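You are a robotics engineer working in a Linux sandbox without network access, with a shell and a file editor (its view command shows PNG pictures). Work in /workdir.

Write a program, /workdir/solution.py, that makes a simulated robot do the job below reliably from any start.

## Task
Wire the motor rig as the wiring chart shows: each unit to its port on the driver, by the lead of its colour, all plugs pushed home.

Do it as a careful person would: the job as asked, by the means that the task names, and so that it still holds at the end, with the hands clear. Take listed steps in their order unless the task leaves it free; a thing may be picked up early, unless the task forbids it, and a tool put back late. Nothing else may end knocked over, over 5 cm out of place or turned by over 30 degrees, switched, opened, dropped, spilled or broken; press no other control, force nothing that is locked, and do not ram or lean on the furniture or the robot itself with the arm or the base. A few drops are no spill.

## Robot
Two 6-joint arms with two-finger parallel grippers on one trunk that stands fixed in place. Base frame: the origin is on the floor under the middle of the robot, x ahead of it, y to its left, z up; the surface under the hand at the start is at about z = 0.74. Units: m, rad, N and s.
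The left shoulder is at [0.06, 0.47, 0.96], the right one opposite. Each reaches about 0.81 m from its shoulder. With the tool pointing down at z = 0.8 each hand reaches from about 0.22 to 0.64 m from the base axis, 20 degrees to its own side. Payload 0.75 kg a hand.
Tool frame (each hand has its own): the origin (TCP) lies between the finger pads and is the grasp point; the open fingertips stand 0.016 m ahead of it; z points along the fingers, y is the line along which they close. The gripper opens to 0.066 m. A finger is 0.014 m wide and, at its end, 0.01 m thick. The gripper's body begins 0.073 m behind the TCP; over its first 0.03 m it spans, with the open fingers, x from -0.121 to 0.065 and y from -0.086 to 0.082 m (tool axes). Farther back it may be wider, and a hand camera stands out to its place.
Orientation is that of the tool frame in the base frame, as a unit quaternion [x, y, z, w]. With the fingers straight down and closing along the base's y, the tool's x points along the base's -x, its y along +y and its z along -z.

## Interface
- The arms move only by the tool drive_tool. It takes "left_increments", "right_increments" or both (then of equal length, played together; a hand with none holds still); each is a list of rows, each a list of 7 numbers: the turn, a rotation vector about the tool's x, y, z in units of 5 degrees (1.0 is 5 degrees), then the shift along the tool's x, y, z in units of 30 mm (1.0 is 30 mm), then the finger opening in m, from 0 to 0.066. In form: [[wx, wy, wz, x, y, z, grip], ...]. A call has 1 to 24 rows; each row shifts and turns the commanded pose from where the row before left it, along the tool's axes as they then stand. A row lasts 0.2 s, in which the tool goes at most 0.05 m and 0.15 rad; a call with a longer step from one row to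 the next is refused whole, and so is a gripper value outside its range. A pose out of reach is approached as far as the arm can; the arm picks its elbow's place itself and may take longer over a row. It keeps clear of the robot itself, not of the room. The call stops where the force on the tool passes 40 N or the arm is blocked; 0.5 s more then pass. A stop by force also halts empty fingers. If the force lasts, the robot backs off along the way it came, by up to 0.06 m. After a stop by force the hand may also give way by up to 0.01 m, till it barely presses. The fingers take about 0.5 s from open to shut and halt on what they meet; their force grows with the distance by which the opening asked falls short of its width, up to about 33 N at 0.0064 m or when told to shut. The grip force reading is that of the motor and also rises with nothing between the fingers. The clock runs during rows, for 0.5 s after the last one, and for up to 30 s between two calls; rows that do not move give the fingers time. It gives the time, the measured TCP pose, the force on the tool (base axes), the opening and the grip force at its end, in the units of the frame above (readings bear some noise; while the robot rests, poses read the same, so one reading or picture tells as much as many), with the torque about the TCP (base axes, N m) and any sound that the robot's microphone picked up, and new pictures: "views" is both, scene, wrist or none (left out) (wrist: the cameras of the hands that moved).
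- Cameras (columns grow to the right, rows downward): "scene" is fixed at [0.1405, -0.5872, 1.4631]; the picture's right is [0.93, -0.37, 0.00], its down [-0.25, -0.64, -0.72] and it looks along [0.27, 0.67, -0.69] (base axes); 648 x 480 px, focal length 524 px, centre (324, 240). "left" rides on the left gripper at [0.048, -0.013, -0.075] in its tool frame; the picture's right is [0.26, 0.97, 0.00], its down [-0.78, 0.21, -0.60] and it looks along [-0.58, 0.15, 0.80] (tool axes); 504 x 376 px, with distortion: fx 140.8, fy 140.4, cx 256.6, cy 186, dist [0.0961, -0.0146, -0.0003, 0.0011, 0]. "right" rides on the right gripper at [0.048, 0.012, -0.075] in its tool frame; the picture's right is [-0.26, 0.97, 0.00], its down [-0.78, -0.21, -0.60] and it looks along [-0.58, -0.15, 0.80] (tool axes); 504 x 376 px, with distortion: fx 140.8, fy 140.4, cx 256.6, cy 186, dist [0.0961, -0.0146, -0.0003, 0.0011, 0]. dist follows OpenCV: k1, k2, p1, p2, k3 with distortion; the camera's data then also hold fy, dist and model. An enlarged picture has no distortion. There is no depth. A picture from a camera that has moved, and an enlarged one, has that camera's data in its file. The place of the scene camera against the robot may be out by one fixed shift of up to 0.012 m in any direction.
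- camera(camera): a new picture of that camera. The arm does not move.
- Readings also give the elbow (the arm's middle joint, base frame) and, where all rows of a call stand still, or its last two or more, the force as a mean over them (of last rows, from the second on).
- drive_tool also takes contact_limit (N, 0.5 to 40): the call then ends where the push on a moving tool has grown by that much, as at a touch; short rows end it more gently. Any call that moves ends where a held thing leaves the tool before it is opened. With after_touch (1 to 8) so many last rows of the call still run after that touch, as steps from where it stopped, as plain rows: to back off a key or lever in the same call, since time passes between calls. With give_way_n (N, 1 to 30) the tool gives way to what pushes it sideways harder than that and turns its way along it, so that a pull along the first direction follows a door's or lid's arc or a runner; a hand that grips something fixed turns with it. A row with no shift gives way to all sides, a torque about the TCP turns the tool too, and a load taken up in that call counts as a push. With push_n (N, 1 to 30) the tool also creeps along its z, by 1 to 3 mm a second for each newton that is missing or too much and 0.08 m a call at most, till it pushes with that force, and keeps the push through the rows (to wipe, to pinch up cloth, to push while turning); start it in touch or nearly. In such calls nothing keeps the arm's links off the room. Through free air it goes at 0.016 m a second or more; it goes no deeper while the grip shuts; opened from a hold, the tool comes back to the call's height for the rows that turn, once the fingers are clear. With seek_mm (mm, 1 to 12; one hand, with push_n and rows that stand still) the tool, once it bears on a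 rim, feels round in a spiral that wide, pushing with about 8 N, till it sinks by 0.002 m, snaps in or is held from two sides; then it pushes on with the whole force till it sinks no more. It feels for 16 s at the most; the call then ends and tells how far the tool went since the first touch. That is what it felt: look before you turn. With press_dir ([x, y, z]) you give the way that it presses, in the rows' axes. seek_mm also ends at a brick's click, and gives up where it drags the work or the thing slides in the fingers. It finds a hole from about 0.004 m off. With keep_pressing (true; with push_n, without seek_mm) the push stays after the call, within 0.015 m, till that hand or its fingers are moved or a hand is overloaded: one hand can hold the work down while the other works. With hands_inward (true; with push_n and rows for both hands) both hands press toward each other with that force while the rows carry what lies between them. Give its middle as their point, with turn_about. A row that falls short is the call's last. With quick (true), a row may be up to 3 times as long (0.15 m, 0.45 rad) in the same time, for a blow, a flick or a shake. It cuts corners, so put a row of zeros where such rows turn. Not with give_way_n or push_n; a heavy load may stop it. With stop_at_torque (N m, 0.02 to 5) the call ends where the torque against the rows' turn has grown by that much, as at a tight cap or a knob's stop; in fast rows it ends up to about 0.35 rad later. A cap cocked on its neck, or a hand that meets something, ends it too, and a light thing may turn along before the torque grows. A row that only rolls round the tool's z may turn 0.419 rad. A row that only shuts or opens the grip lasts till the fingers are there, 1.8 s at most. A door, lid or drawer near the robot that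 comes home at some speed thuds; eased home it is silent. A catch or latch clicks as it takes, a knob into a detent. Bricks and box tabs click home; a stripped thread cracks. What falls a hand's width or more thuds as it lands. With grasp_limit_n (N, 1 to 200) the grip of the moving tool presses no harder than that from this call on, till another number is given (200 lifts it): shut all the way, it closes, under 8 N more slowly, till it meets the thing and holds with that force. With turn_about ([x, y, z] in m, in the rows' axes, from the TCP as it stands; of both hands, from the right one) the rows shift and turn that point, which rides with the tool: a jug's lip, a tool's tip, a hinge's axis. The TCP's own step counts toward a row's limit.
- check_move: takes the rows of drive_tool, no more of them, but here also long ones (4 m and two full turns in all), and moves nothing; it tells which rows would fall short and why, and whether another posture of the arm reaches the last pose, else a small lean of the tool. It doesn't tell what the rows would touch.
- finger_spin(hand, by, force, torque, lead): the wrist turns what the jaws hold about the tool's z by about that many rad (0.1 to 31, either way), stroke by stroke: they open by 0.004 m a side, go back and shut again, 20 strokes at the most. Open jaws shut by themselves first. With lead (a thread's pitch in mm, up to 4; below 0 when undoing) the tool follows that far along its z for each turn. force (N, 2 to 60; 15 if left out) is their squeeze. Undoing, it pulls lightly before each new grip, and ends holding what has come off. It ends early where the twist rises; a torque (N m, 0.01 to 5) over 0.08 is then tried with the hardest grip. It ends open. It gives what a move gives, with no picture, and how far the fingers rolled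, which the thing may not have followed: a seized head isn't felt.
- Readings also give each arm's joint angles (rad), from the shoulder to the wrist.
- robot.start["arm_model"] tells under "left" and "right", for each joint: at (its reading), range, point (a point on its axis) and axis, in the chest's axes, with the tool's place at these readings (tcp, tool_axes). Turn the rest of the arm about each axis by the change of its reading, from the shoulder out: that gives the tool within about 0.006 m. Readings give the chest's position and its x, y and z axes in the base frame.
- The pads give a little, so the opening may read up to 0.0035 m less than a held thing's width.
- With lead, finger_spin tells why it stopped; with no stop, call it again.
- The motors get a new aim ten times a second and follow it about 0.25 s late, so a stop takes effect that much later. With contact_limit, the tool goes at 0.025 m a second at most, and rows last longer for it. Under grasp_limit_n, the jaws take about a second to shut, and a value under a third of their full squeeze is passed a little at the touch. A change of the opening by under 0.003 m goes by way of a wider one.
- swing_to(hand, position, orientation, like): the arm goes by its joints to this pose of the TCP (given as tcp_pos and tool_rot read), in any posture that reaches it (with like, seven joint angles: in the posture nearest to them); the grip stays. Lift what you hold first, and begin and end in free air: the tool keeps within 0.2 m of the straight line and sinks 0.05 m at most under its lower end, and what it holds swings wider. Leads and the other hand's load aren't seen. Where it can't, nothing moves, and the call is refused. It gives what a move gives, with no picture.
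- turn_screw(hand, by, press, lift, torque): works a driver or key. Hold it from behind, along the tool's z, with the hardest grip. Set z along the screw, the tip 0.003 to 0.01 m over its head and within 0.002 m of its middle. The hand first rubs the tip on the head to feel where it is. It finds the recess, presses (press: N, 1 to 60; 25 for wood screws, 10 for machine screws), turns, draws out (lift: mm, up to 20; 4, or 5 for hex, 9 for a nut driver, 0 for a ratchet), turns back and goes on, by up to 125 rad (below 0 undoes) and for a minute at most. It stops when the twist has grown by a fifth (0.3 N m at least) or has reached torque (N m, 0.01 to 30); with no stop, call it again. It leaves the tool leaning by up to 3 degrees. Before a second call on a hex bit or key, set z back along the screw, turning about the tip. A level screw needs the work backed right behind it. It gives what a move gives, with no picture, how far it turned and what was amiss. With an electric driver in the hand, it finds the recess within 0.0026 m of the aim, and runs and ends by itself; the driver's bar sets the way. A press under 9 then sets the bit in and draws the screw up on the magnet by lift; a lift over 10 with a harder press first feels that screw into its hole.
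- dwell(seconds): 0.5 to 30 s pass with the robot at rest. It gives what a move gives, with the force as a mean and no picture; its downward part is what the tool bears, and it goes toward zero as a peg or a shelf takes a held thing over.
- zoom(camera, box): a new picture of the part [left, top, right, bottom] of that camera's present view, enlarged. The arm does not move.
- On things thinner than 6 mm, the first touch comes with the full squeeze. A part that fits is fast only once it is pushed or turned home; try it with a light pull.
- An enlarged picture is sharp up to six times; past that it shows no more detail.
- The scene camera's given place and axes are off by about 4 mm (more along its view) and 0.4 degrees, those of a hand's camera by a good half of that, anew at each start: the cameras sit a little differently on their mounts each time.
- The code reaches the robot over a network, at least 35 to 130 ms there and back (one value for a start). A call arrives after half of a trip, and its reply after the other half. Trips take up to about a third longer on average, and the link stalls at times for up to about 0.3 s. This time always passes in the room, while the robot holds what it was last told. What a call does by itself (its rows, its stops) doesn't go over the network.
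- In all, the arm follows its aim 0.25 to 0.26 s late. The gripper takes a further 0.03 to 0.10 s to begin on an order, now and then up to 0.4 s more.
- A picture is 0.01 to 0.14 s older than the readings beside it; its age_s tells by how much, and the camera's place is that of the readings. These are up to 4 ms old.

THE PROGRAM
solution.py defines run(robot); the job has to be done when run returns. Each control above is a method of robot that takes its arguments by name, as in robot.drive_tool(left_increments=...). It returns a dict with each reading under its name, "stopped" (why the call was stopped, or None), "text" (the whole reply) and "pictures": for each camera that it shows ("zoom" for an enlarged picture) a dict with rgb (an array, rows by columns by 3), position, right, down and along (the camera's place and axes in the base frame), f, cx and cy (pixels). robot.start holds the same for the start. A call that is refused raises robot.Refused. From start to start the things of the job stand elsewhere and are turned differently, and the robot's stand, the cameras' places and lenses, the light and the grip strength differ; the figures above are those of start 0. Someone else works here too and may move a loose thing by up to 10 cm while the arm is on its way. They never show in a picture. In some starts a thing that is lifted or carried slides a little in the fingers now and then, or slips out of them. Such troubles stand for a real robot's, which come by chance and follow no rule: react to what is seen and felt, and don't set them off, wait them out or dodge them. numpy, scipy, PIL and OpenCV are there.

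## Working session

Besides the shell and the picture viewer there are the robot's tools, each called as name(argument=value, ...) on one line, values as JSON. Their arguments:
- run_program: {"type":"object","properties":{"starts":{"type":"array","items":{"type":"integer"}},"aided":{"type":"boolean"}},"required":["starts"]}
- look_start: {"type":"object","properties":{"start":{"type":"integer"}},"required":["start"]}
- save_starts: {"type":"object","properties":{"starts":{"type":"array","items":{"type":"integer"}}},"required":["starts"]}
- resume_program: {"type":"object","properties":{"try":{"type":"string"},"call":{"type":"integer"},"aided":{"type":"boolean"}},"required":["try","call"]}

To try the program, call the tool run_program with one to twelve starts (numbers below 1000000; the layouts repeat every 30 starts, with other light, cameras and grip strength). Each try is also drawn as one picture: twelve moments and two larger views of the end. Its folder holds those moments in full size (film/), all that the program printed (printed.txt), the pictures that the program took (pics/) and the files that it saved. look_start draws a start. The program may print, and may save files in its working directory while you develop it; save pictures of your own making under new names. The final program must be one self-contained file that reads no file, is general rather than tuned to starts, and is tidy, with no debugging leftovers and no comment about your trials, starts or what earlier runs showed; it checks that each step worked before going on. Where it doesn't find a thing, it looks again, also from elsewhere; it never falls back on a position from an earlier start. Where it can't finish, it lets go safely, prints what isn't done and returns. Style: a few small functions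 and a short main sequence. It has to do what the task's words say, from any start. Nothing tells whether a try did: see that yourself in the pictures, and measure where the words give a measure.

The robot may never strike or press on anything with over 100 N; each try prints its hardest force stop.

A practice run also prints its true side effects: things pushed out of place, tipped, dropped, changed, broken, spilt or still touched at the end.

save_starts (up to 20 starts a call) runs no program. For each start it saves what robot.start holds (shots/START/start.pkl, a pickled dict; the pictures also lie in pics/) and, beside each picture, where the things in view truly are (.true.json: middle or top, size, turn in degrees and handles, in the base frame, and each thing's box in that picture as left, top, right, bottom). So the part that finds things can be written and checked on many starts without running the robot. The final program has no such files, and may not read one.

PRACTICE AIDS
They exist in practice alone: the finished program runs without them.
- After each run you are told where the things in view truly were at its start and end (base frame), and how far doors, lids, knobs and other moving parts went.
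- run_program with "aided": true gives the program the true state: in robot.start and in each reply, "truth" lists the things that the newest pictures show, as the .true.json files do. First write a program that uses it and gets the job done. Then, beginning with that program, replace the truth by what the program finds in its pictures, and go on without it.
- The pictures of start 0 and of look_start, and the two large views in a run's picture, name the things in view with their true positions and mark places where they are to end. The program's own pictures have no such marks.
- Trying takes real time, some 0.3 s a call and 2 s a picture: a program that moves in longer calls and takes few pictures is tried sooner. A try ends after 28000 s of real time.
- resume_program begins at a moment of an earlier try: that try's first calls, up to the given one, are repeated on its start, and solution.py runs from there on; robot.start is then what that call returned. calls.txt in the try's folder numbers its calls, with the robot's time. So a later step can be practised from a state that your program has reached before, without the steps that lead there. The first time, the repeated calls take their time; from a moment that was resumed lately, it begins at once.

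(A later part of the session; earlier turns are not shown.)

```bash
cd /workdir && wc -l main.py && sed -n 1,420p main.py
```

```text
976 main.py
"""Wires the motor rig: each unit to its port on the driver, by the lead that the chart names.

All places are in the rig's frame: the origin is on the bench under the middle of the rig's face,
X runs into the face, Y to the left and Z up. Each hand finds the rig with its own camera and goes
on correcting the model of its arm by the sockets and labels that it sees.
"""
from functools import lru_cache
from itertools import product

import cv2
import numpy as np
from scipy.spatial.transform import Rotation
from devlog import log, mm, dg, desc, DEV  #D

X, Y, Z = np.eye(3)
DEG = np.pi / 180
inv, norm = np.linalg.inv, np.linalg.norm

# The rig's build. For each socket: its y, then its label's y, width and height.
FACE = {
    "BATTERY": (0.31, 0.3093, 0.0496, 0.0082), "BASE": (0.24, 0.2394, 0.0420, 0.0110),
    "ELBOW": (0.17, 0.1702, 0.0494, 0.0100), "1": (0.10, 0.1000, 0.0040, 0.0130),
    "2": (0.06, 0.0602, 0.0090, 0.0130), "3": (0.02, 0.0203, 0.0090, 0.0130),
    "4": (-0.02, -0.0204, 0.0096, 0.0130), "5": (-0.06, -0.0597, 0.0090, 0.0130),
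    "6": (-0.10, -0.0998, 0.0090, 0.0130), "WRIST": (-0.17, -0.1703, 0.0496, 0.0106),
    "GRIP": (-0.24, -0.2402, 0.0420, 0.0116), "LAMP": (-0.31, -0.3107, 0.0420, 0.0102),
}
PLATE_Z, SOCKET_Z, LABEL_Z, TOP_Z = 0.012, 0.044, 0.0619, 0.072
DRIVER_WORD = np.array([0.029, 0.041, TOP_Z])
SOCKETS = {name: np.array([0, place[0], SOCKET_Z]) for name, place in FACE.items()}
PX = 0.0004  # a pixel's size where the rig's face is drawn flat

# A plug's frame lies in the middle of its body, with x towards the pin. Profiles are (x, radius).
BODY = [(-0.014, 0.0054), (-0.0135, 0.00585), (0.0135, 0.00585), (0.014, 0.0054)]
RELIEF = [(-0.024, 0.0026), (-0.014, 0.0038)]
SHOULDER, PIN, PLUG_Z = 0.014, 0.010, 0.006
TIP = (SHOULDER + PIN) * X
SLACK = 0.27  # how far from one plug the other may be carried
# log(red / green) and log(blue / green), against the bench's wood
TINTS = {"red": (0.88, 0.13), "orange": (0.51, -0.58), "yellow": (0.04, -1.15),
         "green": (-0.9, -0.28), "blue": (-0.58, 0.87), "white": (-0.14, 0.25)}

JOINTS = [0, 1, 3, 4, 5, 6]  # the readings that are real joints
STIFFNESS = np.array([200, 300, 300, 60, 150, 20])  # N m / rad
# how far a joint's aim must be ahead to move it backward and forward, rad
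FRICTION = np.array([[-4, -26, -9, -4, -4, -3], [4, 14, 7, 4, 4, 3]]) * 1e-3
AJAR = 0.022  # the fingers' opening beside a plug


class Setback(Exception):
    """A step did not work; the main loop looks again and plans anew."""


# ---------------------------------------------------------------- geometry

def pose(R=np.eye(3), p=(0, 0, 0)):
    T = np.eye(4)
    T[:3, :3], T[:3, 3] = R, p
    return T


def turn(v):
    return cv2.Rodrigues(np.asarray(v, float))[0]


def nudge(T, d):
    return pose(turn(d[3:]) @ T[:3, :3], T[:3, 3] + d[:3])


def shifted(T, d):
    return pose(T[:3, :3], T[:3, 3] + d)


def offset(A, B):
    return np.r_[B[:3, 3] - A[:3, 3], Rotation.from_matrix(B[:3, :3] @ A[:3, :3].T).as_rotvec()]


def carry(T, P):
    return P @ T[:3, :3].T + T[:3, 3]


def unit(v):
    return v / norm(v, axis=-1, keepdims=True)


def heading(T):
    return np.arctan2(T[1, 0], T[0, 0])


def leaning(tilt, yaw=0.0):
    """The tool's orientation with the fingers tilted forward from straight down."""
    return turn(yaw * Z) @ turn((np.pi - tilt) * Y)


def grid(centre, right, down, nx, ny):
    return centre + np.arange(-nx, nx + 1)[:, None] * right + np.arange(-ny, ny + 1)[:, None, None] * down


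def lattice(xs, ys, zs=(0,)):
    """All points with these coordinates, given in mm."""
    return np.array(list(product(xs, ys, zs))) * 0.001


# ---------------------------------------------------------------- pictures

def camera_pose(pic):
    axes = np.c_[pic["right"], pic["down"], pic["along"]]
    return pose(Rotation.from_matrix(axes).as_matrix(), pic["position"])


class View:
    """An enlarged picture, the joint angles q at which it was taken and the camera's pose T."""

    def __init__(self, pic, q, T, wood):
        self.rgb, self.f, self.centre = pic["rgb"], pic["f"], np.array([pic["cx"], pic["cy"]]) - 0.5
        self.q, self.T, self.wood = q, T, wood

    def project(self, P):
        Q = (P - self.T[:3, 3]) @ self.T[:3, :3]
        return Q[..., :2] / np.maximum(Q[..., 2:], 1e-4) * self.f + self.centre

    def sample(self, P, image):
        uv = np.float32(np.clip(self.project(P), -9, 9999))
        return cv2.remap(image, uv, None, cv2.INTER_LINEAR)

    def sees(self, P, margin=4):
        uv = self.project(P)
        return np.all((uv > margin) & (uv < np.array(self.rgb.shape[1::-1]) - margin), axis=-1)


def blur(image, sigma):
    return cv2.GaussianBlur(np.float32(image), (0, 0), sigma)


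@lru_cache(None)
def lettering(text, w, h, pad):
    """A word drawn w by h pixels large, in the middle of a margin."""
    im = np.zeros((200, 160 * len(text)), np.uint8)
    cv2.putText(im, text, (20, 160), cv2.FONT_HERSHEY_SIMPLEX, 5, 255, 22)
    x, y, a, b = cv2.boundingRect(im)
    nx, ny = (2 * round(s / 2 + pad) + 1 for s in (w, h))
    sx, sy = 4 * w / a, 4 * h / b
    M = np.array([[sx, 0, 2 * nx - 0.5 - sx * (x + a / 2 - 0.5)], [0, sy, 2 * ny - 0.5 - sy * (y + b / 2 - 0.5)]])
    return np.float32(cv2.resize(cv2.warpAffine(im, M, (4 * nx, 4 * ny)), (nx, ny), interpolation=cv2.INTER_AREA))


def likeness(patch, mark, floor):
    """Normalised correlation that gives little for a patch flatter than floor."""
    mark, patch = np.float32(mark - mark.mean()), patch - patch.mean()
    mean, square = (cv2.matchTemplate(a, np.ones_like(mark), cv2.TM_CCORR) / mark.size for a in (patch, patch ** 2))
    spread = np.sqrt(np.maximum(square - mean ** 2, 0) + floor ** 2)
    return cv2.matchTemplate(patch, mark, cv2.TM_CCORR) / (mark.size * mark.std() * spread)


def summit(a, b, c):
    """Where the parabola through three neighbours peaks, from the middle one."""
    return np.clip(0.5 * (a - c) / np.minimum(a - 2 * b + c, -1e-9), -1, 1)


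def peak(score):
    """The highest score and its column and row, from the map's middle."""
    j, i = np.unravel_index(np.argmax(score), score.shape)
    di, dj = (summit(*line[k - 1:k + 2]) if 0 < k < len(line) - 1 else 0 for line, k in ((score[j], i), (score[:, i], j)))
    return score[j, i], i + di - score.shape[1] // 2, j + dj - score.shape[0] // 2


# ---------------------------------------------------------------- seeing the rig

def face_marks():
    """What is to be seen on the rig's face: kind, place and looks."""
    r = np.hypot(*np.mgrid[-15:16, -15:16]) * PX
    ring = np.exp(-((r - 0.0037) / 0.0004) ** 2)
    edge = np.repeat(np.sign(np.arange(-6.0, 7))[:, None], 31, 1)
    for name, (y, label_y, w, h) in FACE.items():
        yield "socket", SOCKETS[name], ring if name.isdigit() else ring - 0.45 * (r < 0.0034)
        if name != "1":  # a bare stroke is no sure mark
            yield "label", np.array([0, label_y, LABEL_Z]), lettering(name, w / PX, h / PX, 5)
        for dy in (-0.011, 0.011):
            yield "edge", np.array([0, y + dy, PLATE_Z]), edge


def mark_scores(view, n):
    """For each mark in view, how well it fits within n pixels of where it is expected."""
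    red, _, blue = cv2.split(np.float32(view.rgb) + 8)
    for kind, P, mark in face_marks():
        h, w = np.array(mark.shape) // 2
        if not view.sees(grid(P, w * PX * Y, h * PX * Z, 1, 1)).all():
            continue
        grain = 0.001 / norm(view.project(P + 0.001 * np.array([Y, Z])) - view.project(P), axis=1).min()
        if grain > (0.0011 if kind == "socket" else 0.0025):
            continue
        area = grid(P, -PX * Y, -PX * Z, w + n, h + n)
        mark = blur(mark, np.hypot(0.8, 0.6 * grain / PX))
        score = likeness(blur(view.sample(area, red), 0.8), mark, 1.5 if kind == "socket" else 3)
        if kind == "edge":  # the plate's upper edge, not its lower one, leads from grey to brown
            score *= likeness(blur(view.sample(area, np.log(red / blue)), 0.8), mark, 0.03) > 0.5
        yield kind, P, grain, score


def match_marks(view, reach):
    """The marks that agree on one shift: (kind, place, ray in the camera's axes, weights for y and z)."""
    n = int(reach / PX)
    maps, found = list(mark_scores(view, n)), []
    votes = np.zeros((2 * n + 1, 2 * n + 1))
    for kind, _, _, score in maps:
        votes += np.maximum(cv2.dilate(score, np.ones((7, 7))) - 0.5, 0) * (0.3 if kind == "edge" else 1)
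    _, i0, j0 = peak(blur(votes, 2))
    down, across = np.mgrid[-n:n + 1, -n:n + 1]
    for kind, P, grain, score in maps:
        least, doubt = {"socket": (0.65, 0.25), "label": (0.75, 0.5), "edge": (0.85, 1.0)}[kind]
        score = score - 15 * np.maximum(np.hypot(down - j0, (across - i0) * (kind != "edge")) * PX - 0.002, 0)
        best, i, j = peak(score[:, n:n + 1] if kind == "edge" else score)
        if best > least and max(abs(i), abs(j)) < n - 0.5:
            ray = (P - i * PX * Y - j * PX * Z - view.T[:3, 3]) @ view.T[:3, :3]
            found.append((kind, P, ray, np.array([kind != "edge", 1]) / (doubt * (grain + PX))))
    return found


def find_driver(view):
    """Searches for the word on the driver's top. Gives its score and the rig's pose that it implies."""
    grey, word = np.float32(view.rgb[..., 1]), blur(lettering("DRIVER", 111, 21, 6), 1.5)
    eye, best = view.T[:3, 3], (0, np.eye(4))
    for yaw, scale in product(np.arange(-14, 15, 2) * DEG, np.arange(0.8, 1.25, 0.04)):
        R, middle = turn(yaw * Z), eye + scale * (DRIVER_WORD - eye)
        P = grid(middle, -0.001 * R[:, 1], -0.001 * R[:, 0], 250, 120)
        score, i, j = peak(likeness(blur(view.sample(P, grey), 1), word, 8))
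        if score > best[0]:
            best = score, pose(R, middle - R @ (DRIVER_WORD + [0.001 * j, 0.001 * i, 0]))
    return best


# ---------------------------------------------------------------- seeing plugs

def bench_colour(view):
    """The wood's red, green and blue in a view of the bench."""
    P = grid(np.array([-0.13, view.T[1, 3], 0]), 0.004 * X, 0.004 * Y, 30, 60)
    pixels = view.sample(P, blur(view.rgb, 1) + 6)[view.sees(P)]
    pixels = pixels[pixels[:, 1] > 0.5 * np.percentile(pixels[:, 1], 80)]
    return np.median(pixels / pixels[:, 1:2], 0) * np.median(pixels[:, 1])


def colour_map(view, colour):
    """How well each pixel bears a lead's colour, from 0 to 1."""
    light = (blur(view.rgb, 0.7) + 6) / view.wood
    a, b = model = np.array(TINTS[colour])
    miss = (np.log(light[..., ::2] / light[..., 1:2]) - model) @ [[a, -b], [b, a]] / (model @ model)
    if colour == "white":
        return np.float32(np.clip(2.5 - 2 * norm(miss / (0.6, 0.5), axis=-1), 0, 1) * np.clip(5 * light[..., 1] - 2.5, 0, 1))
    return np.float32(np.clip(2.5 - 2 * norm(miss / (0.5, 0.3), axis=-1), 0, 1))


def colour_channel(view, colour):
    """A mix of red, green and blue in which this colour outshines bench, fingers and rig."""
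    mix = np.exp(np.insert(TINTS[colour], 1, 0))
    mix = Z if colour == "white" else mix - mix.mean()
    return blur(view.rgb / view.wood @ mix, np.clip(view.f / 500, 0.7, 1.3))


def outline(view, T, profile, count):
    """Points of a turned shape that lie on its outline in the picture, their normals, and the outline."""
    a = np.arange(48) * np.pi / 24
    P = np.vstack([np.c_[np.full(48, x), r * np.cos(a), r * np.sin(a)] for x, r in profile])
    uv = np.float32(view.project(carry(T, P)))
    hull = cv2.convexHull(uv, returnPoints=False).ravel()
    loop = np.r_[hull, hull[0]]
    edges = np.diff(uv[loop], axis=0)
    ends = np.r_[0, np.cumsum(norm(edges, axis=1))]
    at = (np.arange(count) + 0.5) * ends[-1] / count
    k = np.searchsorted(ends, at) - 1
    part = ((at - ends[k]) / (ends[k + 1] - ends[k]))[:, None]
    return P[loop[k]] * (1 - part) + P[loop[k + 1]] * part, unit(edges[k][:, ::-1] * [1, -1]), uv[hull]


def coloured_outline(view, T, grain):
    """The outline of a plug's coloured part: its body, less the black relief where that is in front."""
    P, N, body = outline(view, T, BODY, 70)
    if (view.T[:3, 3] - T[:3, 3]) @ T[:3, 0] > -SHOULDER:
        return P, N
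    P2, N2, relief = outline(view, T, RELIEF, 36)

    def depth_in(hull, points):
        return np.array([cv2.pointPolygonTest(hull, uv, True) for uv in view.project(carry(T, points)).tolist()]) * grain

    keep, keep2 = depth_in(relief, P) < -0.0006, depth_in(body, P2) > 0.0008
    return np.r_[P[keep], P2[keep2]], np.r_[N[keep], -N2[keep2]]


def falling_edges(image, uv, normals, reach):
    """Where the image falls most steeply along each normal, and how plain that edge is."""
    pace = max(0.5, reach / 16)
    steps = np.arange(-int(reach / pace) - 3, int(reach / pace) + 4) * pace
    places = np.float32(uv[:, None] + steps[:, None] * normals[:, None])
    lines = cv2.remap(image, places, None, cv2.INTER_LINEAR, borderMode=cv2.BORDER_REPLICATE)
    fall = np.maximum(lines[:, :-2] - lines[:, 2:], 0)
    k = np.argmax((fall * (1 - 0.6 * (steps[1:-1] / steps[-1]) ** 2))[:, 1:-1], axis=1) + 1
    a, b, c = (fall[np.arange(len(k)), k + d] for d in (-1, 0, 1))
    shift = steps[k + 1] + pace * summit(a, b, c)
    return uv + shift[:, None] * normals, np.clip(b / (0.5 * np.percentile(b, 75) + 1e-9), 0, 1) ** 2


def fit_plug(view, T, colour, prior):
    """Pulls a plug's outline onto the picture's edges. Gives the pose and the share of the outline that fits."""
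    def moved(T, d):
        return T @ pose(turn([0, d[3], d[4]]), d[:3])

    def misses(T):
        return np.r_[((view.project(carry(T, P)) - uv) * N).sum(1) * grain / sigma, prior(T)]

    image, grain = colour_channel(view, colour), norm(T[:3, 3] - view.T[:3, 3]) / view.f
    sigma = 0.00015 + 0.5 * grain
    for reach in (0.004, 0.002, 0.001, 0.0006):
        if not view.sees(T[:3, 3]):
            return T, 0.0
        P, N = coloured_outline(view, T, grain)
        uv, plain = falling_edges(image, view.project(carry(T, P)), N, reach / grain)
        plain *= view.sees(carry(T, P), 2)
        for k in (2, 4, 6):
            miss = misses(T)
            J = np.array([misses(moved(T, 1e-6 * e)) - miss for e in np.eye(5)]).T / 1e-6
            trust = np.ones(len(miss))
            trust[:len(P)] = plain / (1 + (miss[:len(P)] / max(1, reach / k / sigma)) ** 2)
            H = J.T @ (J * trust[:, None]) + np.diag([1e5, 1e5, 1e5, 10, 10])
            T = moved(T, -np.linalg.solve(H, J.T @ (trust * miss)))
    return T, np.mean((np.abs(misses(T)[:len(P)]) < 1.5) * (plain > 0.15))


def lying(T):
    """How far a plug's pose is from lying flat on the bench."""
    return [(T[2, 3] - PLUG_Z) / 0.0003, T[2, 0] / 0.015]


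def plug_scores(view, C, turns, coloured):
    """How much each place in C, at each turn, looks like a plug: a coloured body, a black relief, a cord."""
    def read(points, image):
        Q = C[:, None, None] + np.einsum("aij,pj->api", turns, points)
        return view.sample(Q.reshape(len(C), -1, 3), image).reshape(Q.shape[:3])

    bright = np.float32(view.rgb.max(2))
    body = np.minimum(*(read(lattice(xs, (-4, -1.5, 1.5, 4)), coloured).mean(2) for xs in ((-11, -7, -3), (3, 7, 11))))
    around = read(np.r_[lattice((-10, -3, 3, 10), (-10, 10)), lattice([21], (-3, 0, 3))], coloured).mean(2)
    shade = read(lattice((-20, -22), [0]), bright).mean(2) / (1 + read(lattice((-8, 0, 8), [0]), bright).mean(2))
    cord = read(lattice([-30], (-3, -1.5, 0, 1.5, 3)), coloured).max(2)
    return body * (0.5 + 0.3 * np.clip(2.6 - 4 * shade, 0, 1) + 0.2 * cord) - 0.5 * around


def spot_plugs(view, colour, coloured):
    """The poses of the plugs of one colour that lie on the bench in this view."""
    P = grid(np.array([-0.176, view.T[1, 3], PLUG_Z]), 0.002 * Y, 0.002 * X, 150, 85)
    near = norm(P - view.T[:3, 3], axis=-1) < 3 * view.T[2, 3]
    C = P[near & (np.abs(P[..., 1]) < 0.47) & (cv2.blur(view.sample(P, coloured), (5, 5)) > 0.55)][:3000]
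    if not len(C):
        return []
    turns = np.array([turn(a * Z) for a in np.arange(0, 360, 10) * DEG])
    score, found = plug_scores(view, C, turns, coloured), []
    for _ in range(5):
        k, a = np.unravel_index(score.argmax(), score.shape)
        if score[k, a] < 0.4:
            break
        T, share = fit_plug(view, pose(turns[a], C[k]), colour, lying)
        log("    spot", colour, desc(T), round(share, 2), round(score[k, a], 2))  #D
        if share > 0.55 and share + score[k, a] > 1.25 and view.sees(carry(T, lattice((-26, 26), [0]))).all():
            found.append(T)
        apart = np.abs((C - C[k]) @ turns[a])
        score[(apart[:, 0] < 0.02) & (apart[:, 1] < 0.008)] = 0
    return found


# ---------------------------------------------------------------- the arms

class Arm:
    """An arm's model, with the joint offsets, camera mount and place of the rig that its pictures show."""

    def __init__(self, start, name):
        self.name, self.side = name, 1 if name == "left" else -1
        model, chest = start["arm_model"][name], np.array(start["chest position"])
        self.at, self.limits, points, axes = (np.array(model[k])[JOINTS] for k in ("at", "range", "point", "axis"))
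        self.points, self.axes = points + chest, unit(axes)
        self.zero = pose(Rotation.from_matrix(np.transpose(model["tool_axes"])).as_matrix(), model["tcp"] + chest)
        self.lens = start["pictures"][name]
        self.take(start)
        self.mount = inv(self.read) @ camera_pose(self.lens)
        # six joint offsets, six errors of the camera's mount, the rig's place and yaw in the base frame
        self.fix = np.r_[np.zeros(12), 0.5, -0.04, 0.74, 0]
        self.doubt = np.diag(np.r_[np.array([0.6, 0.6, 0.8, 2.5, 2.5, 2.5]) * DEG,
                                   [0.002] * 3, [0.3 * DEG] * 3, 0.2, 0.2, 0.003, 1 * DEG] ** 2)
        self.seen_at = self.q

    def take(self, reply):
        rot, pos, angles, opening = (reply[f"{self.name}_{k}"] for k in ("tool_rot", "tcp_pos", "joint angles", "opening"))
        self.read, self.opening = pose(Rotation.from_quat(rot).as_matrix(), pos), opening
        self.q = self.solve(self.read, np.array(angles)[JOINTS])[0]
        self.force, self.moment, self.time = reply[f"{self.name}_ft_force"], reply[f"{self.name}_moment"], reply["time_s"]  #D

    def chain(self, q):
        """The tool's pose in the base frame at these joint angles, and the Jacobian."""
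        T, points, axes = np.eye(4), [], []
        for point, axis, angle in zip(self.points, self.axes, q - self.at):
            points.append(carry(T, point))
            axes.append(T[:3, :3] @ axis)
            R = turn(axis * angle)
            T = T @ pose(R, point - R @ point)
        T = T @ self.zero
        return T, np.vstack([np.cross(axes, T[:3, 3] - points).T, np.transpose(axes)])

    def solve(self, T, q):
        """The joint angles near q that put the tool at T (base frame), and whether they do."""
        for _ in range(25):
            now, J = self.chain(q)
            miss = offset(now, T)
            if norm(miss) < 1e-6:
                return q, True
            step = J.T @ np.linalg.solve(J @ J.T + 1e-6 * np.eye(6), miss)
            q = q + step / max(1, np.abs(step).max() / 0.4)
        return q, False

    def rig(self, fix=None):
        fix = self.fix if fix is None else fix
        return pose(turn(fix[15] * Z), fix[12:15])

    def tool(self, q=None, fix=None):
```

```bash
cd /workdir && sed -n 420,900p main.py
```

```text
    def tool(self, q=None, fix=None):
        """Where the tool truly is, in the rig's frame."""
        q, fix = self.q if q is None else q, self.fix if fix is None else fix
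        return inv(self.rig(fix)) @ self.chain(q + fix[:6])[0]

    def eye(self, q=None, fix=None):
        return self.tool(q, fix) @ nudge(self.mount, (self.fix if fix is None else fix)[6:12])

    def joints_for(self, T, q):
        return self.solve(self.rig() @ T, q + self.fix[:6])[0] - self.fix[:6]

    def posture(self, T):
        """Joint angles for T with the elbow up and the wrist bent down, clear of all limits; else None."""
        T = self.rig() @ T
        way = T[:3, 3] - T[:3, 2] * norm(self.zero[:3, 3] - self.points[4]) - self.points[1]
        if not 0.2 < norm(way) < 0.588:
            return None
        bearing = np.arctan2(way[1], way[0])
        roll = (bearing - np.arctan2(T[0, 1], -T[1, 1]) + 2 * np.pi) % (2 * np.pi) - np.pi
        q, solved = self.solve(T, np.array([bearing, 0.5, 1.5, 0, 0.9, roll]))
        q = q - self.fix[:6]
        q[5] = (q[5] + np.pi) % (2 * np.pi) - np.pi
        inside = np.all((q > self.limits[:, 0] + 0.06) & (q < self.limits[:, 1] - 0.06))
        return q if solved and inside and abs(q[3]) < 1.3 and q[4] > 0.2 else None

    def register(self, view, reaches=None, least=2):
        """Corrects the model by the marks in a view (a Kalman step). Tells whether enough of them fitted."""
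        def misses(step):
            T = self.eye(view.q, self.fix + root @ step)
            D = rays @ T[:3, :3].T
            return (T[:3, 3] - D * T[0, 3] / D[:, :1] - P)[:, 1:] * weights

        drift = 0.1 + min(np.abs(view.q - self.seen_at).max() / 0.5, 1)
        root = np.linalg.cholesky(self.doubt + np.diag(np.r_[[0.06] * 3, [0.25] * 3, [0] * 10] ** 2 * DEG ** 2 * drift))
        if reaches is None:
            P = np.array([0, view.T[1, 3], SOCKET_Z])
            spread = norm([carry(self.eye(view.q, self.fix + d) @ inv(view.T), P) - P for d in root.T])
            widest = np.clip(3 * spread, 0.005, 0.018)
            reaches = [widest] + [r for r in (0.006, 0.0025) if r < 0.7 * widest]
        step, good = np.zeros(16), 0
        for reach in reaches:
            marks, good = match_marks(view, reach), 0
            if sum(m[0] != "edge" for m in marks) < least:
                break
            kinds, P, rays, weights = map(np.array, zip(*marks))
            for k in range(8):
                miss = misses(step).ravel()
                J = np.array([misses(step + 1e-4 * e).ravel() - miss for e in np.eye(16)]).T / 1e-4
                trust = 1 / (1 + (miss / (max(1.5, reach / 0.002) * max(1, 4 - k))) ** 2)
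                H = J.T @ (J * trust[:, None]) + np.eye(16)
                step = step - np.linalg.solve(H, J.T @ (trust * miss) + step)
            view.T = self.eye(view.q, self.fix + root @ step)
            good = np.sum((kinds != "edge") & (np.abs(misses(step)).max(1) < 3))
        before = self.tool(view.q)  #D
        if good >= least:
            self.fix, self.doubt, self.seen_at = self.fix + root @ step, root @ inv(H) @ root.T, view.q
        view.T = self.eye(view.q)
        e = offset(before, self.tool(view.q))  #D
        log("    register", good, [sum(m[0] == k for m in marks) for k in ("socket", "label", "edge")], mm(reaches[0]), "moved", mm(e[:3]), dg(e[3:]), "chi", round(norm(step), 1))  #D
        return good >= least


class Hand(Arm):
    """Moves an arm and takes its pictures."""

    def __init__(self, robot, name):
        super().__init__(robot.start, name)
        self.robot, self.aim, self.grip = robot, self.read, self.opening
        self.friction, self.wood = FRICTION.copy(), np.ones(3)
        self.grip = min(self.grip, 0.066)

    def send(self, aims, rest):
        """Plays a path of commanded poses (base frame), then some rows at rest."""
        rows = []
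        for aim in aims:
            way, start = offset(self.aim, aim), self.aim
            n = int(max(norm(way[:3]) / 0.048, norm(way[3:]) / 0.145)) + 1
            for k in range(1, n + 1):
                aim = nudge(start, way * k / n)
                step, self.aim = offset(np.eye(4), inv(self.aim) @ aim), aim
                rows.append([*(step[3:] / (5 * DEG)), *(step[:3] / 0.03), self.grip])
        rows = np.array(rows + [[0] * 6 + [self.grip]] * rest, float).tolist()
        for k in range(0, len(rows), 24):
            reply = self.robot.drive_tool(**{f"{self.name}_increments": rows[k:k + 24]})
            self.take(reply)
            if reply["stopped"]:
                log("STOPPED", reply["stopped"], self.force)  #D
                self.aim = self.read
                raise Setback(f"the {self.name} arm was stopped")

    def lead(self):
        return self.solve(self.aim, self.q)[0] - self.q

    def move(self, T, pace=0.035, rest=1, touching=False, push=0):
        """Takes the tool straight to T. The aim leads each joint by its friction, and by what it takes
        to push that many newtons along X. Moves through free air teach the friction."""
        start, goal = self.q, self.posture(T)
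        if goal is None:
            goal = self.joints_for(T, start)
            if norm(offset(self.tool(goal), T)) > 1e-4 or np.abs(goal - start).max() > 1:
                raise Setback(f"out of the {self.name} arm's reach")
        here = self.tool()[:3, 3]
        n = int(max(norm(T[:3, 3] - here) / pace, np.abs(goal - start).max() / 0.11)) + 1
        q, lead, aims = start, self.lead(), []
        for part in np.arange(1, n + 1) / n:
            between = start + part * (goal - start)
            q_next = self.joints_for(pose(self.tool(between)[:3, :3], here + part * (T[:3, 3] - here)), between)
            q_next = q_next if np.abs(q_next - between).max() < 0.5 else between
            speed, q = (q_next - q) * n, q_next
            middle, band = self.friction.mean(0), 0.35 * np.diff(self.friction, axis=0)[0]
            lead = np.where(speed > 0.001, self.friction[1],
                            np.where(speed < -0.001, self.friction[0], np.clip(lead, middle - band, middle + band)))
            strain = self.chain(q)[1][:3].T @ self.rig()[:3, 0] * push / STIFFNESS
            aims.append(self.chain(q + lead + strain)[0])
        self.send(aims, rest)
        if not touching:
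            learnt = 0.4 * np.clip(q - self.q, -0.01, 0.01) * ([1, 1, 1, 0, 1, 0] if q[4] < 0.5 else 1)
            self.friction += np.array([speed < -0.003, speed > 0.003]) * learnt
            self.friction = np.clip(self.friction, FRICTION - 0.012, FRICTION + 0.012)
        e = offset(self.tool(), T)  #D
        log("    move", self.name[0], mm(T[:3, 3] - here), "to", mm(T[:3, 3]), "left", mm(e[:3]), dg(e[3:]), "F", self.force)  #D
        DEV.move(self, start, q, speed, touching, push, rest, n)  #D

    def go(self, T, within=0.01):
        """Moves to T and comes to rest there."""
        for _ in range(4):
            self.move(T, rest=2)
            if norm(offset(self.tool(), T)[:3]) < within:
                return
        raise Setback(f"the {self.name} hand did not get there")

    def fingers(self, opening):
        self.grip = opening
        self.send([], 2)

    def look(self, points):
        """An enlarged picture of the part of the room that holds these points."""
        Q = carry(inv(self.eye()), np.reshape(points, (-1, 3)))
        xy = np.clip(Q[:, :2] / np.maximum(Q[:, 2:], 1e-3), -1.7, 1.7)
        r2, (k1, k2) = np.minimum((xy ** 2).sum(1, keepdims=True), 3), self.lens["dist"][:2]
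        uv = xy * (1 + k1 * r2 + k2 * r2 ** 2) * self.lens["f"] + [self.lens["cx"], self.lens["cy"]]
        size = np.array(self.lens["rgb"].shape[1::-1])
        box = np.r_[np.clip(uv.min(0), 0, size - 40), np.clip(uv.max(0), 40, size)]
        pic = self.robot.zoom(camera=self.name, box=box.tolist())["pictures"]["zoom"]
        q = self.solve(camera_pose(pic) @ inv(self.mount), self.q)[0]
        view = View(pic, q, self.eye(q), self.wood)
        DEV.view(self, view)  #D
        return view

    def middle(self):
        """The y of the robot's middle."""
        return inv(self.rig())[1, 3]

    def rise(self, height=0.12):
        T = self.tool()
        if T[2, 3] < height - 0.02:
            self.move(shifted(T, [min(0, -0.03 - T[0, 3]) / 2, 0, height - T[2, 3]]), rest=0)

    def park(self):
        T = pose(leaning(0), [-0.16, self.middle() + 0.34 * self.side, 0.27])
        if norm(offset(self.tool(), T)) > 0.06:
            self.rise()
            self.go(T, 0.03)


# ---------------------------------------------------------------- planning

def gripper_points():
    """Points on the fingers, the rail and both cameras, in the tool's frame."""
    fingers = [lattice((-7 - 17 * k, 0, 7 + 17 * k), [s * y for s in (-1, 1) for y in (11, 18 + 20 * k)], [16 - 70 * k])
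               for k in np.linspace(0, 1, 7)]
    return np.vstack(fingers + [lattice((-26, 0, 26), (-86, -65, -45, 45, 65, 86), [-73]), lattice((-38, 38), (-30, 30), [-73]),
                                lattice((40, 65), (-27, 27), (-60, -85)), lattice((-121, -100, -80), (-25, 0, 25), (-90, -135))])


GRIPPER = gripper_points()


def risk(T, wired):
    """What speaks against the tool standing at T: infinite where it would strike the rig."""
    P = carry(T, GRIPPER)
    x, y, z = P.T
    top = np.where(x < 0.008, TOP_Z + 0.005, np.where(np.abs(y) < 0.14, 0.088, 0.114))
    if np.any((np.abs(y) < 0.36) & (x > -0.003) & (z < top) | (x > 0.108)):
        return np.inf
    beside = np.any((y > 0.41) & (z < 0.1))  # the bench to the left of the rig is in other use
    plugged = sum(np.any((x > -0.045) & (norm((P - SOCKETS[name])[:, 1:], axis=1) < 0.008)) for name in wired)
    return 8 * beside + 3 * plugged


def grasp_pose(plug, tilt, yaw):
    """The tool's pose with the fingers' ends either side of a plug, as low as the bench would allow."""
    R = leaning(tilt, yaw)
    T = pose(R, plug[:3, 3] - R @ [0, 0, 0.0125])
    T[2, 3] = max(plug[2, 3] - PLUG_Z, 0) - carry(pose(R), lattice((-7, 7), [0], [16]))[:, 2].min()
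    return T


def holding(grip, place, yaw=0.0, roll=0.0):
    """The tool's pose that holds a plug (at grip in the tool's frame) level, with its middle at place."""
    axis = grip[:3, 0]
    R = leaning(np.arctan(axis[2] / -axis[0]), np.pi * (axis[0] > 0))
    R = turn(yaw * Z) @ turn(roll * X) @ turn(np.cross(R @ axis, X)) @ R
    return pose(R, place - R @ grip[:3, 3])


def seat(name):
    """The place of a plug that is home in this socket."""
    return SOCKETS[name] - SHOULDER * X


def roll_for(hand, grip, name):
    """The least roll about the plug with which the hand reaches a socket, or None."""
    if grip[0, 0] < 0 and 13 * DEG < np.arcsin(grip[2, 0]) < 42 * DEG:
        for roll in -hand.side * np.array([0, 6, 12, 18]) * DEG:
            ends = (holding(grip, seat(name) + d, 0, roll) for d in ([0.003, 0, 0], [-0.015, 0, 0.05], [-0.035, 0, 0]))
            if all(hand.posture(T) is not None for T in ends):
                return roll


def grasps(hand, plug, wired, tilts, twists):
    """The ways in which a hand can take a plug off the bench: (cost, tool pose, the plug's pose once gripped).
    Twisted fingers turn the plug as they shut; at a twist of 180 degrees they hold it back to front."""
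    for tilt, twist in product(tilts, twists):
        T = grasp_pose(plug, tilt * DEG, heading(plug) + twist * DEG)
        askew = (twist + 90) % 180 - 90
        cost = risk(T, wired) + abs(tilt - 25) / 20 + abs(askew) / 20 + (twist != askew)
        if cost < np.inf and hand.posture(T) is not None and hand.posture(shifted(T, 0.08 * Z)) is not None:
            yield cost, T, gripped(T, plug)


def gripped(T, plug):
    """The pose, in the tool's frame, that a plug takes when the fingers shut on it."""
    place, axis = (inv(T) @ plug)[:3, 3] * [1, 0, 1], unit(T[:3, :3].T @ plug[:3, 0] * [1, 0, 1])
    return pose(np.c_[axis, Y, np.cross(axis, Y)], place)


# ---------------------------------------------------------------- handling plugs

def in_hand(hand, colour, grip):
    """Measures where the plug sits in the fingers, starting from where it was."""
    def prior(T):
        held = inv(tool) @ T
        return [(held[1, 3] - grip[1, 3]) / 0.002, held[1, 0] / 0.03]

    if not 0.009 < hand.opening < 0.0122:
        raise Setback(f"the fingers do not hold the {colour} plug alone")
    view = hand.look(carry(hand.tool() @ grip, lattice((-32, 34), (-22, 22))))
    tool, best = hand.tool(view.q), (grip, 0)
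    for dx, dz, pitch in product((0, -0.005, 0.005), (0, 0.004, -0.004), (0, 0.25, -0.25)):
        T, share = fit_plug(view, tool @ nudge(grip, np.array([dx, 0, dz, 0, pitch, 0])), colour, prior)
        if share > best[1] and view.sample(carry(T, lattice(range(-10, 11, 2), [0]))[None], hue_map(view, colour)).mean() > 0.4:
            best = inv(tool) @ T, share
        if best[1] > 0.85:
            break
    log("  in hand", hand.opening, mm(best[0][:3, 3]), dg(np.arcsin(best[0][1:3, 0])), round(best[1], 2))  #D
    DEV.mark(view, tool @ best[0])  #D
    if best[1] < 0.6:
        raise Setback(f"the {colour} plug is not seen in the fingers")
    return best[0]


def hue_map(view, colour):
    return colour_map(view, colour)


def take(hand, colour, plug, T):
    """Lowers the open hand to T and shuts it on the plug. Gives the plug's pose in the tool's frame."""
    hand.move(shifted(T, 0.022 * Z), 0.015)
    hand.move(shifted(T, 0.010 * Z), 0.008)
    hand.move(shifted(T, -0.001 * Z), 0.006, touching=True)
    hand.fingers(0)
    return in_hand(hand, colour, gripped(hand.tool(), plug))


def let_go(hand):
    hand.fingers(AJAR)
    hand.move(shifted(hand.tool(), [-0.005, 0, 0.045]), 0.012, rest=2)


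def put_down(hand, grip, place, yaw):
    T = holding(grip, place, yaw)
    T[2, 3] += max(0, -carry(T, lattice((-7, 7), [0], [16]))[:, 2].min())
    hand.go(shifted(T, 0.07 * Z))
    hand.move(shifted(T, 0.012 * Z), 0.02)
    hand.move(shifted(T, 0.001 * Z), 0.006, touching=True)
    let_go(hand)


def look_at_face(hand, name):
    """Corrects the arm's model by the marks on both sides of a socket."""
    return sum(hand.register(hand.look(SOCKETS[name] + lattice([0], (-25 * side, 115 * side), (-38, 30)))) for side in (1, -1))


def line_up(hand, colour, grip, name, roll):
    """Brings the pin to just before the socket, always from behind so that the joints' friction stays
    the same. Gives the plug's pose in the fingers."""
    for attempt in range(5):
        for gap in (0.024, 0.014, 0.008, 0.003):
            hand.move(holding(grip, seat(name) - (PIN + gap) * X, 0, roll), 0.012, rest=2 if gap == 0.014 else 1)
            if gap == 0.014:
                grip = in_hand(hand, colour, grip)
        miss = carry(hand.tool() @ grip, TIP) - SOCKETS[name]
        log("  lined up", name, mm(miss))  #D
        if norm(miss[1:]) < 0.0008 + 0.0002 * attempt:
            return grip
    raise Setback(f"the pin does not come to rest before socket {name}")


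def push_home(hand, grip, name, roll):
    """Pushes the plug along its axis, harder by steps, till its shoulder meets the face."""
    def depth():
        return carry(hand.tool() @ grip, TIP)[0]

    for force in (2, 6, 10, 13, 16, 19, 22):
        before = depth()
        hand.move(holding(grip, seat(name) + (min(before + 0.004, PIN + 0.002) - PIN) * X, 0, roll), 0.002, touching=True, push=force)
        log("  push", force, mm(carry(hand.tool() @ grip, TIP) - SOCKETS[name]), hand.force)  #D
        if depth() - before < 0.0005 and (depth() > PIN - 0.0015 or force >= 10 and depth() < 0.0025):
            break
    reached = depth()
    hand.send([hand.chain(hand.q + hand.friction.mean(0))[0]], 1)
    return reached


def insert(hand, colour, grip, name):
    """Carries the plug to a socket, pushes it home and lets go."""
    for _ in range(3):
        roll = roll_for(hand, grip, name)
        if roll is None:
            break
        hand.go(holding(grip, seat(name) + [-0.025, 0, 0.05], 0, roll), 0.005)
        look_at_face(hand, name)
        grip = line_up(hand, colour, in_hand(hand, colour, grip), name, roll)
        if push_home(hand, grip, name, roll) > 0.004:
            return let_go(hand)
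        hand.move(holding(grip, seat(name) - (PIN + 0.015) * X, 0, roll), 0.005, touching=True)
        grip = in_hand(hand, colour, grip)
    raise Setback(f"the {colour} plug does not go into socket {name}")


def standing_out(view, colour, name):
    """How far the plug in a socket is from home, or None if none is seen there."""
    def prior(T):
        return np.r_[(carry(T, SHOULDER * X) - SOCKETS[name])[1:] / 0.0001, T[1:3, 0] / 0.02]

    fits = [fit_plug(view, pose(p=seat(name) - out * X), colour, prior) for out in (0, 0.005)]
    T, share = max(fits, key=lambda fit: fit[1])
    hue = view.sample(carry(T, lattice(range(-10, 11, 2), [0]))[None], hue_map(view, colour)).mean()
    log("  seated", colour, name, desc(T), round(share, 2), round(hue, 2))  #D
    DEV.mark(view, T)  #D
    return seat(name)[0] - T[0, 3] if share > 0.55 and hue > 0.4 else None


# ---------------------------------------------------------------- the job

class Job:
    """What is wanted, what is done, and where the loose plugs were last seen."""

    def __init__(self, hands, chart):
        self.hands, self.wanted, self.wired = hands, chart, []
        self.loose = {colour: [] for colour in TINTS}
        self.bench = grid(np.array([-0.16, 0, 0.003]), 0.002 * Y, 0.002 * X, 220, 78)
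        self.clutter = np.zeros(self.bench.shape[:2], np.float32)
        self.failed = {}

    def open_sockets(self, colour):
        return [name for name, c in self.wanted.items() if c == colour and name not in self.wired]

    def use(self, hand):
        for other in self.hands:
            if other is not hand:
                other.park()
        hand.rise()

    def note(self, view):
        """Takes in the plugs and cords that a view shows."""
        maps = {colour: colour_map(view, colour) for colour in TINTS}
        eye = view.T[:3, 3]
        in_view = view.sees(self.bench) & ((self.bench - eye) @ view.T[:3, 2] > 0)
        self.clutter[in_view] = view.sample(self.bench, np.max(list(maps.values()), 0))[in_view]
        for colour, known in self.loose.items():
            count = len(self.open_sockets(colour))
            seen = spot_plugs(view, colour, maps[colour]) if count else []
            seated = [unit(seat(name) - eye) for name in self.wired]
            seen = [T for T in seen if all(norm(unit(T[:3, 3] - eye) - ray) > 0.04 for ray in seated)]
            for T in seen:  #D
                DEV.mark(view, T)  #D
            known = [K for K in known if not view.sees(carry(K, lattice((-45, 45), (-30, 30)))).all()
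                     and all(norm(K[:3, 3] - T[:3, 3]) > 0.02 for T in seen)]
            self.loose[colour] = (seen + known)[:count]

    def survey(self, hand, y):
        """Looks down on the stretch of the bench around y, from as near to it as the hand gets."""
        self.use(hand)
        y = hand.middle() + hand.side * np.clip((y - hand.middle()) * hand.side, -0.04, 0.3)
        poses = (pose(leaning(tilt * DEG), [-0.18, y, 0.19]) for tilt in (20, 12, 4))
        hand.go(next(T for T in poses if hand.posture(T) is not None), 0.02)
        view = hand.look(y * Y + np.r_[lattice([-270], (-140, 140)), lattice([0], (-170, 170), [70])])
        hand.register(view)
        view.wood = hand.wood = bench_colour(view)
        self.note(view)

    def sweep(self):
        for hand in self.hands:
            for y in (0.1, 0.28):
                self.survey(hand, y * hand.side)

    def crowding(self, plug):
        """How much lies where the fingers would go."""
        P = carry(plug, lattice(range(-10, 15, 2), (-22, -19, -16, -13, -10, 10, 13, 16, 19, 22)))
        j, i = np.int32(np.round((P - self.bench[0, 0])[:, :2] / 0.002)).T
        return self.clutter[np.clip(j, 0, self.clutter.shape[0] - 1), np.clip(i, 0, self.clutter.shape[1] - 1)].mean()

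    def direct(self, plug, names, twists=(0, -25, 25)):
        """The ways to take a plug straight to one of these sockets: (cost, hand, tool pose, socket)."""
        for hand in self.hands:
            for cost, T, grip in grasps(hand, plug, self.wired, (25, 31, 18), twists):
                for name in names:
                    roll = roll_for(hand, grip, name)
                    if roll is not None:
                        yield cost + 6 * abs(roll), hand, T, name

    def handover(self, hand, grip, colour, plug):
        """The best free spot from which a hand can take the plug to a socket: (cost, place, yaw), or None."""
        names, spots = self.open_sockets(colour), []
        anchors = [SOCKETS[name] for name in self.wired if self.wanted[name] == colour]
        for x, y, yaw in product((-0.1, -0.13, -0.16), np.arange(-0.28, 0.29, 0.02), np.array([0, -25, 25]) * DEG):
            spot = pose(turn(yaw * Z), [x, y, PLUG_Z])
            if all(norm(spot[:3, 3] - anchor) < SLACK - 0.03 for anchor in anchors):
                spots.append((15 * self.crowding(spot) + abs(yaw) + 3 * abs(y - plug[1, 3]), len(spots), spot))
        for cost, _, spot in sorted(spots):
            T = holding(grip, spot[:3, 3], heading(spot))
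            if hand.posture(T) is not None and hand.posture(shifted(T, 0.07 * Z)) is not None and risk(T, self.wired) == 0:
                margins = (shifted(nudge(spot, np.r_[0, 0, 0, 0, 0, s * 0.2]), 0.01 * X) for s in (1, -1))
                if all(any(self.direct(P, names, [0])) for P in margins):
                    return cost, spot[:3, 3], heading(spot)

    def ways(self, colour, plug):
        """What can be done with a plug, cheapest first: (cost, hand, tool pose, socket or None to lay it elsewhere)."""
        names = self.open_sockets(colour)
        ways = []
        for cost, hand, T, name in self.direct(plug, names):
            crossing = any((plug[1, 3] - P[1, 3]) * (SOCKETS[name] - SOCKETS[other])[1] < 0 for P in self.loose[colour] for other in names)
            ways.append((cost + crossing + 0.5 * name.isdigit(), hand, T, name))
        if all(way[0] > 3 for way in ways):
            for hand in self.hands:
                found = sorted(grasps(hand, plug, self.wired, (25, 12, 0), (0, -30, 30, 150, 180, 210)), key=lambda g: g[0])
                for cost, T, grip in found[:2]:
                    if self.handover(hand, grip, colour, plug):
                        ways.append((cost + 3, hand, T, None))
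                        break
        return sorted(ways, key=lambda way: way[0])

    def plan(self):
        """The next thing to do: (hand, colour, plug, tool pose, socket or None), or None."""
        plugs = [(15 * self.crowding(plug) + 2 * self.failed.get(colour, 0) + len(self.open_sockets(colour)), colour, plug)
                 for colour, plugs in self.loose.items() for plug in plugs]
        least, best = np.inf, None
        for base, colour, plug in sorted(plugs, key=lambda p: p[0]):
            for cost, hand, T, name in self.ways(colour, plug)[:1] if base < least else ():
                if base + cost < least:
                    least, best = base + cost, (hand, colour, plug, T, name)
        if best:  #D
            log("PLAN", round(least, 1), best[0].name, best[1], desc(best[2]), "tilt", dg(np.arccos(min(1, -best[3][2, 2]))), "twist", dg(heading(inv(best[2]) @ best[3] @ pose(turn(np.pi * Y)))), "crowd", round(self.crowding(best[2]), 2), "->", best[4])  #D
        return best

    def pick(self, hand, colour, plug, T):
        """Looks once more from close above, takes the plug and lifts it. Gives its pose in the fingers."""
        self.use(hand)
        hand.grip = AJAR + 0.024 * abs(T[:3, 1] @ plug[:3, 0])
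        hand.move(shifted(T, 0.08 * Z), rest=0)
        hand.go(shifted(T, 0.05 * Z))
        self.loose[colour] = [P for P in self.loose[colour] if P is not plug]
        self.note(hand.look(carry(plug, lattice((-50, 45), (-45, 45)))))
        for seen in self.loose[colour]:
            if norm(offset(plug, seen)[:3]) < 0.012 and abs(heading(inv(plug) @ seen)) < 0.25:
                break
        else:
            raise Setback(f"the {colour} plug is not where it was")
        self.loose[colour] = [P for P in self.loose[colour] if P is not seen]
```

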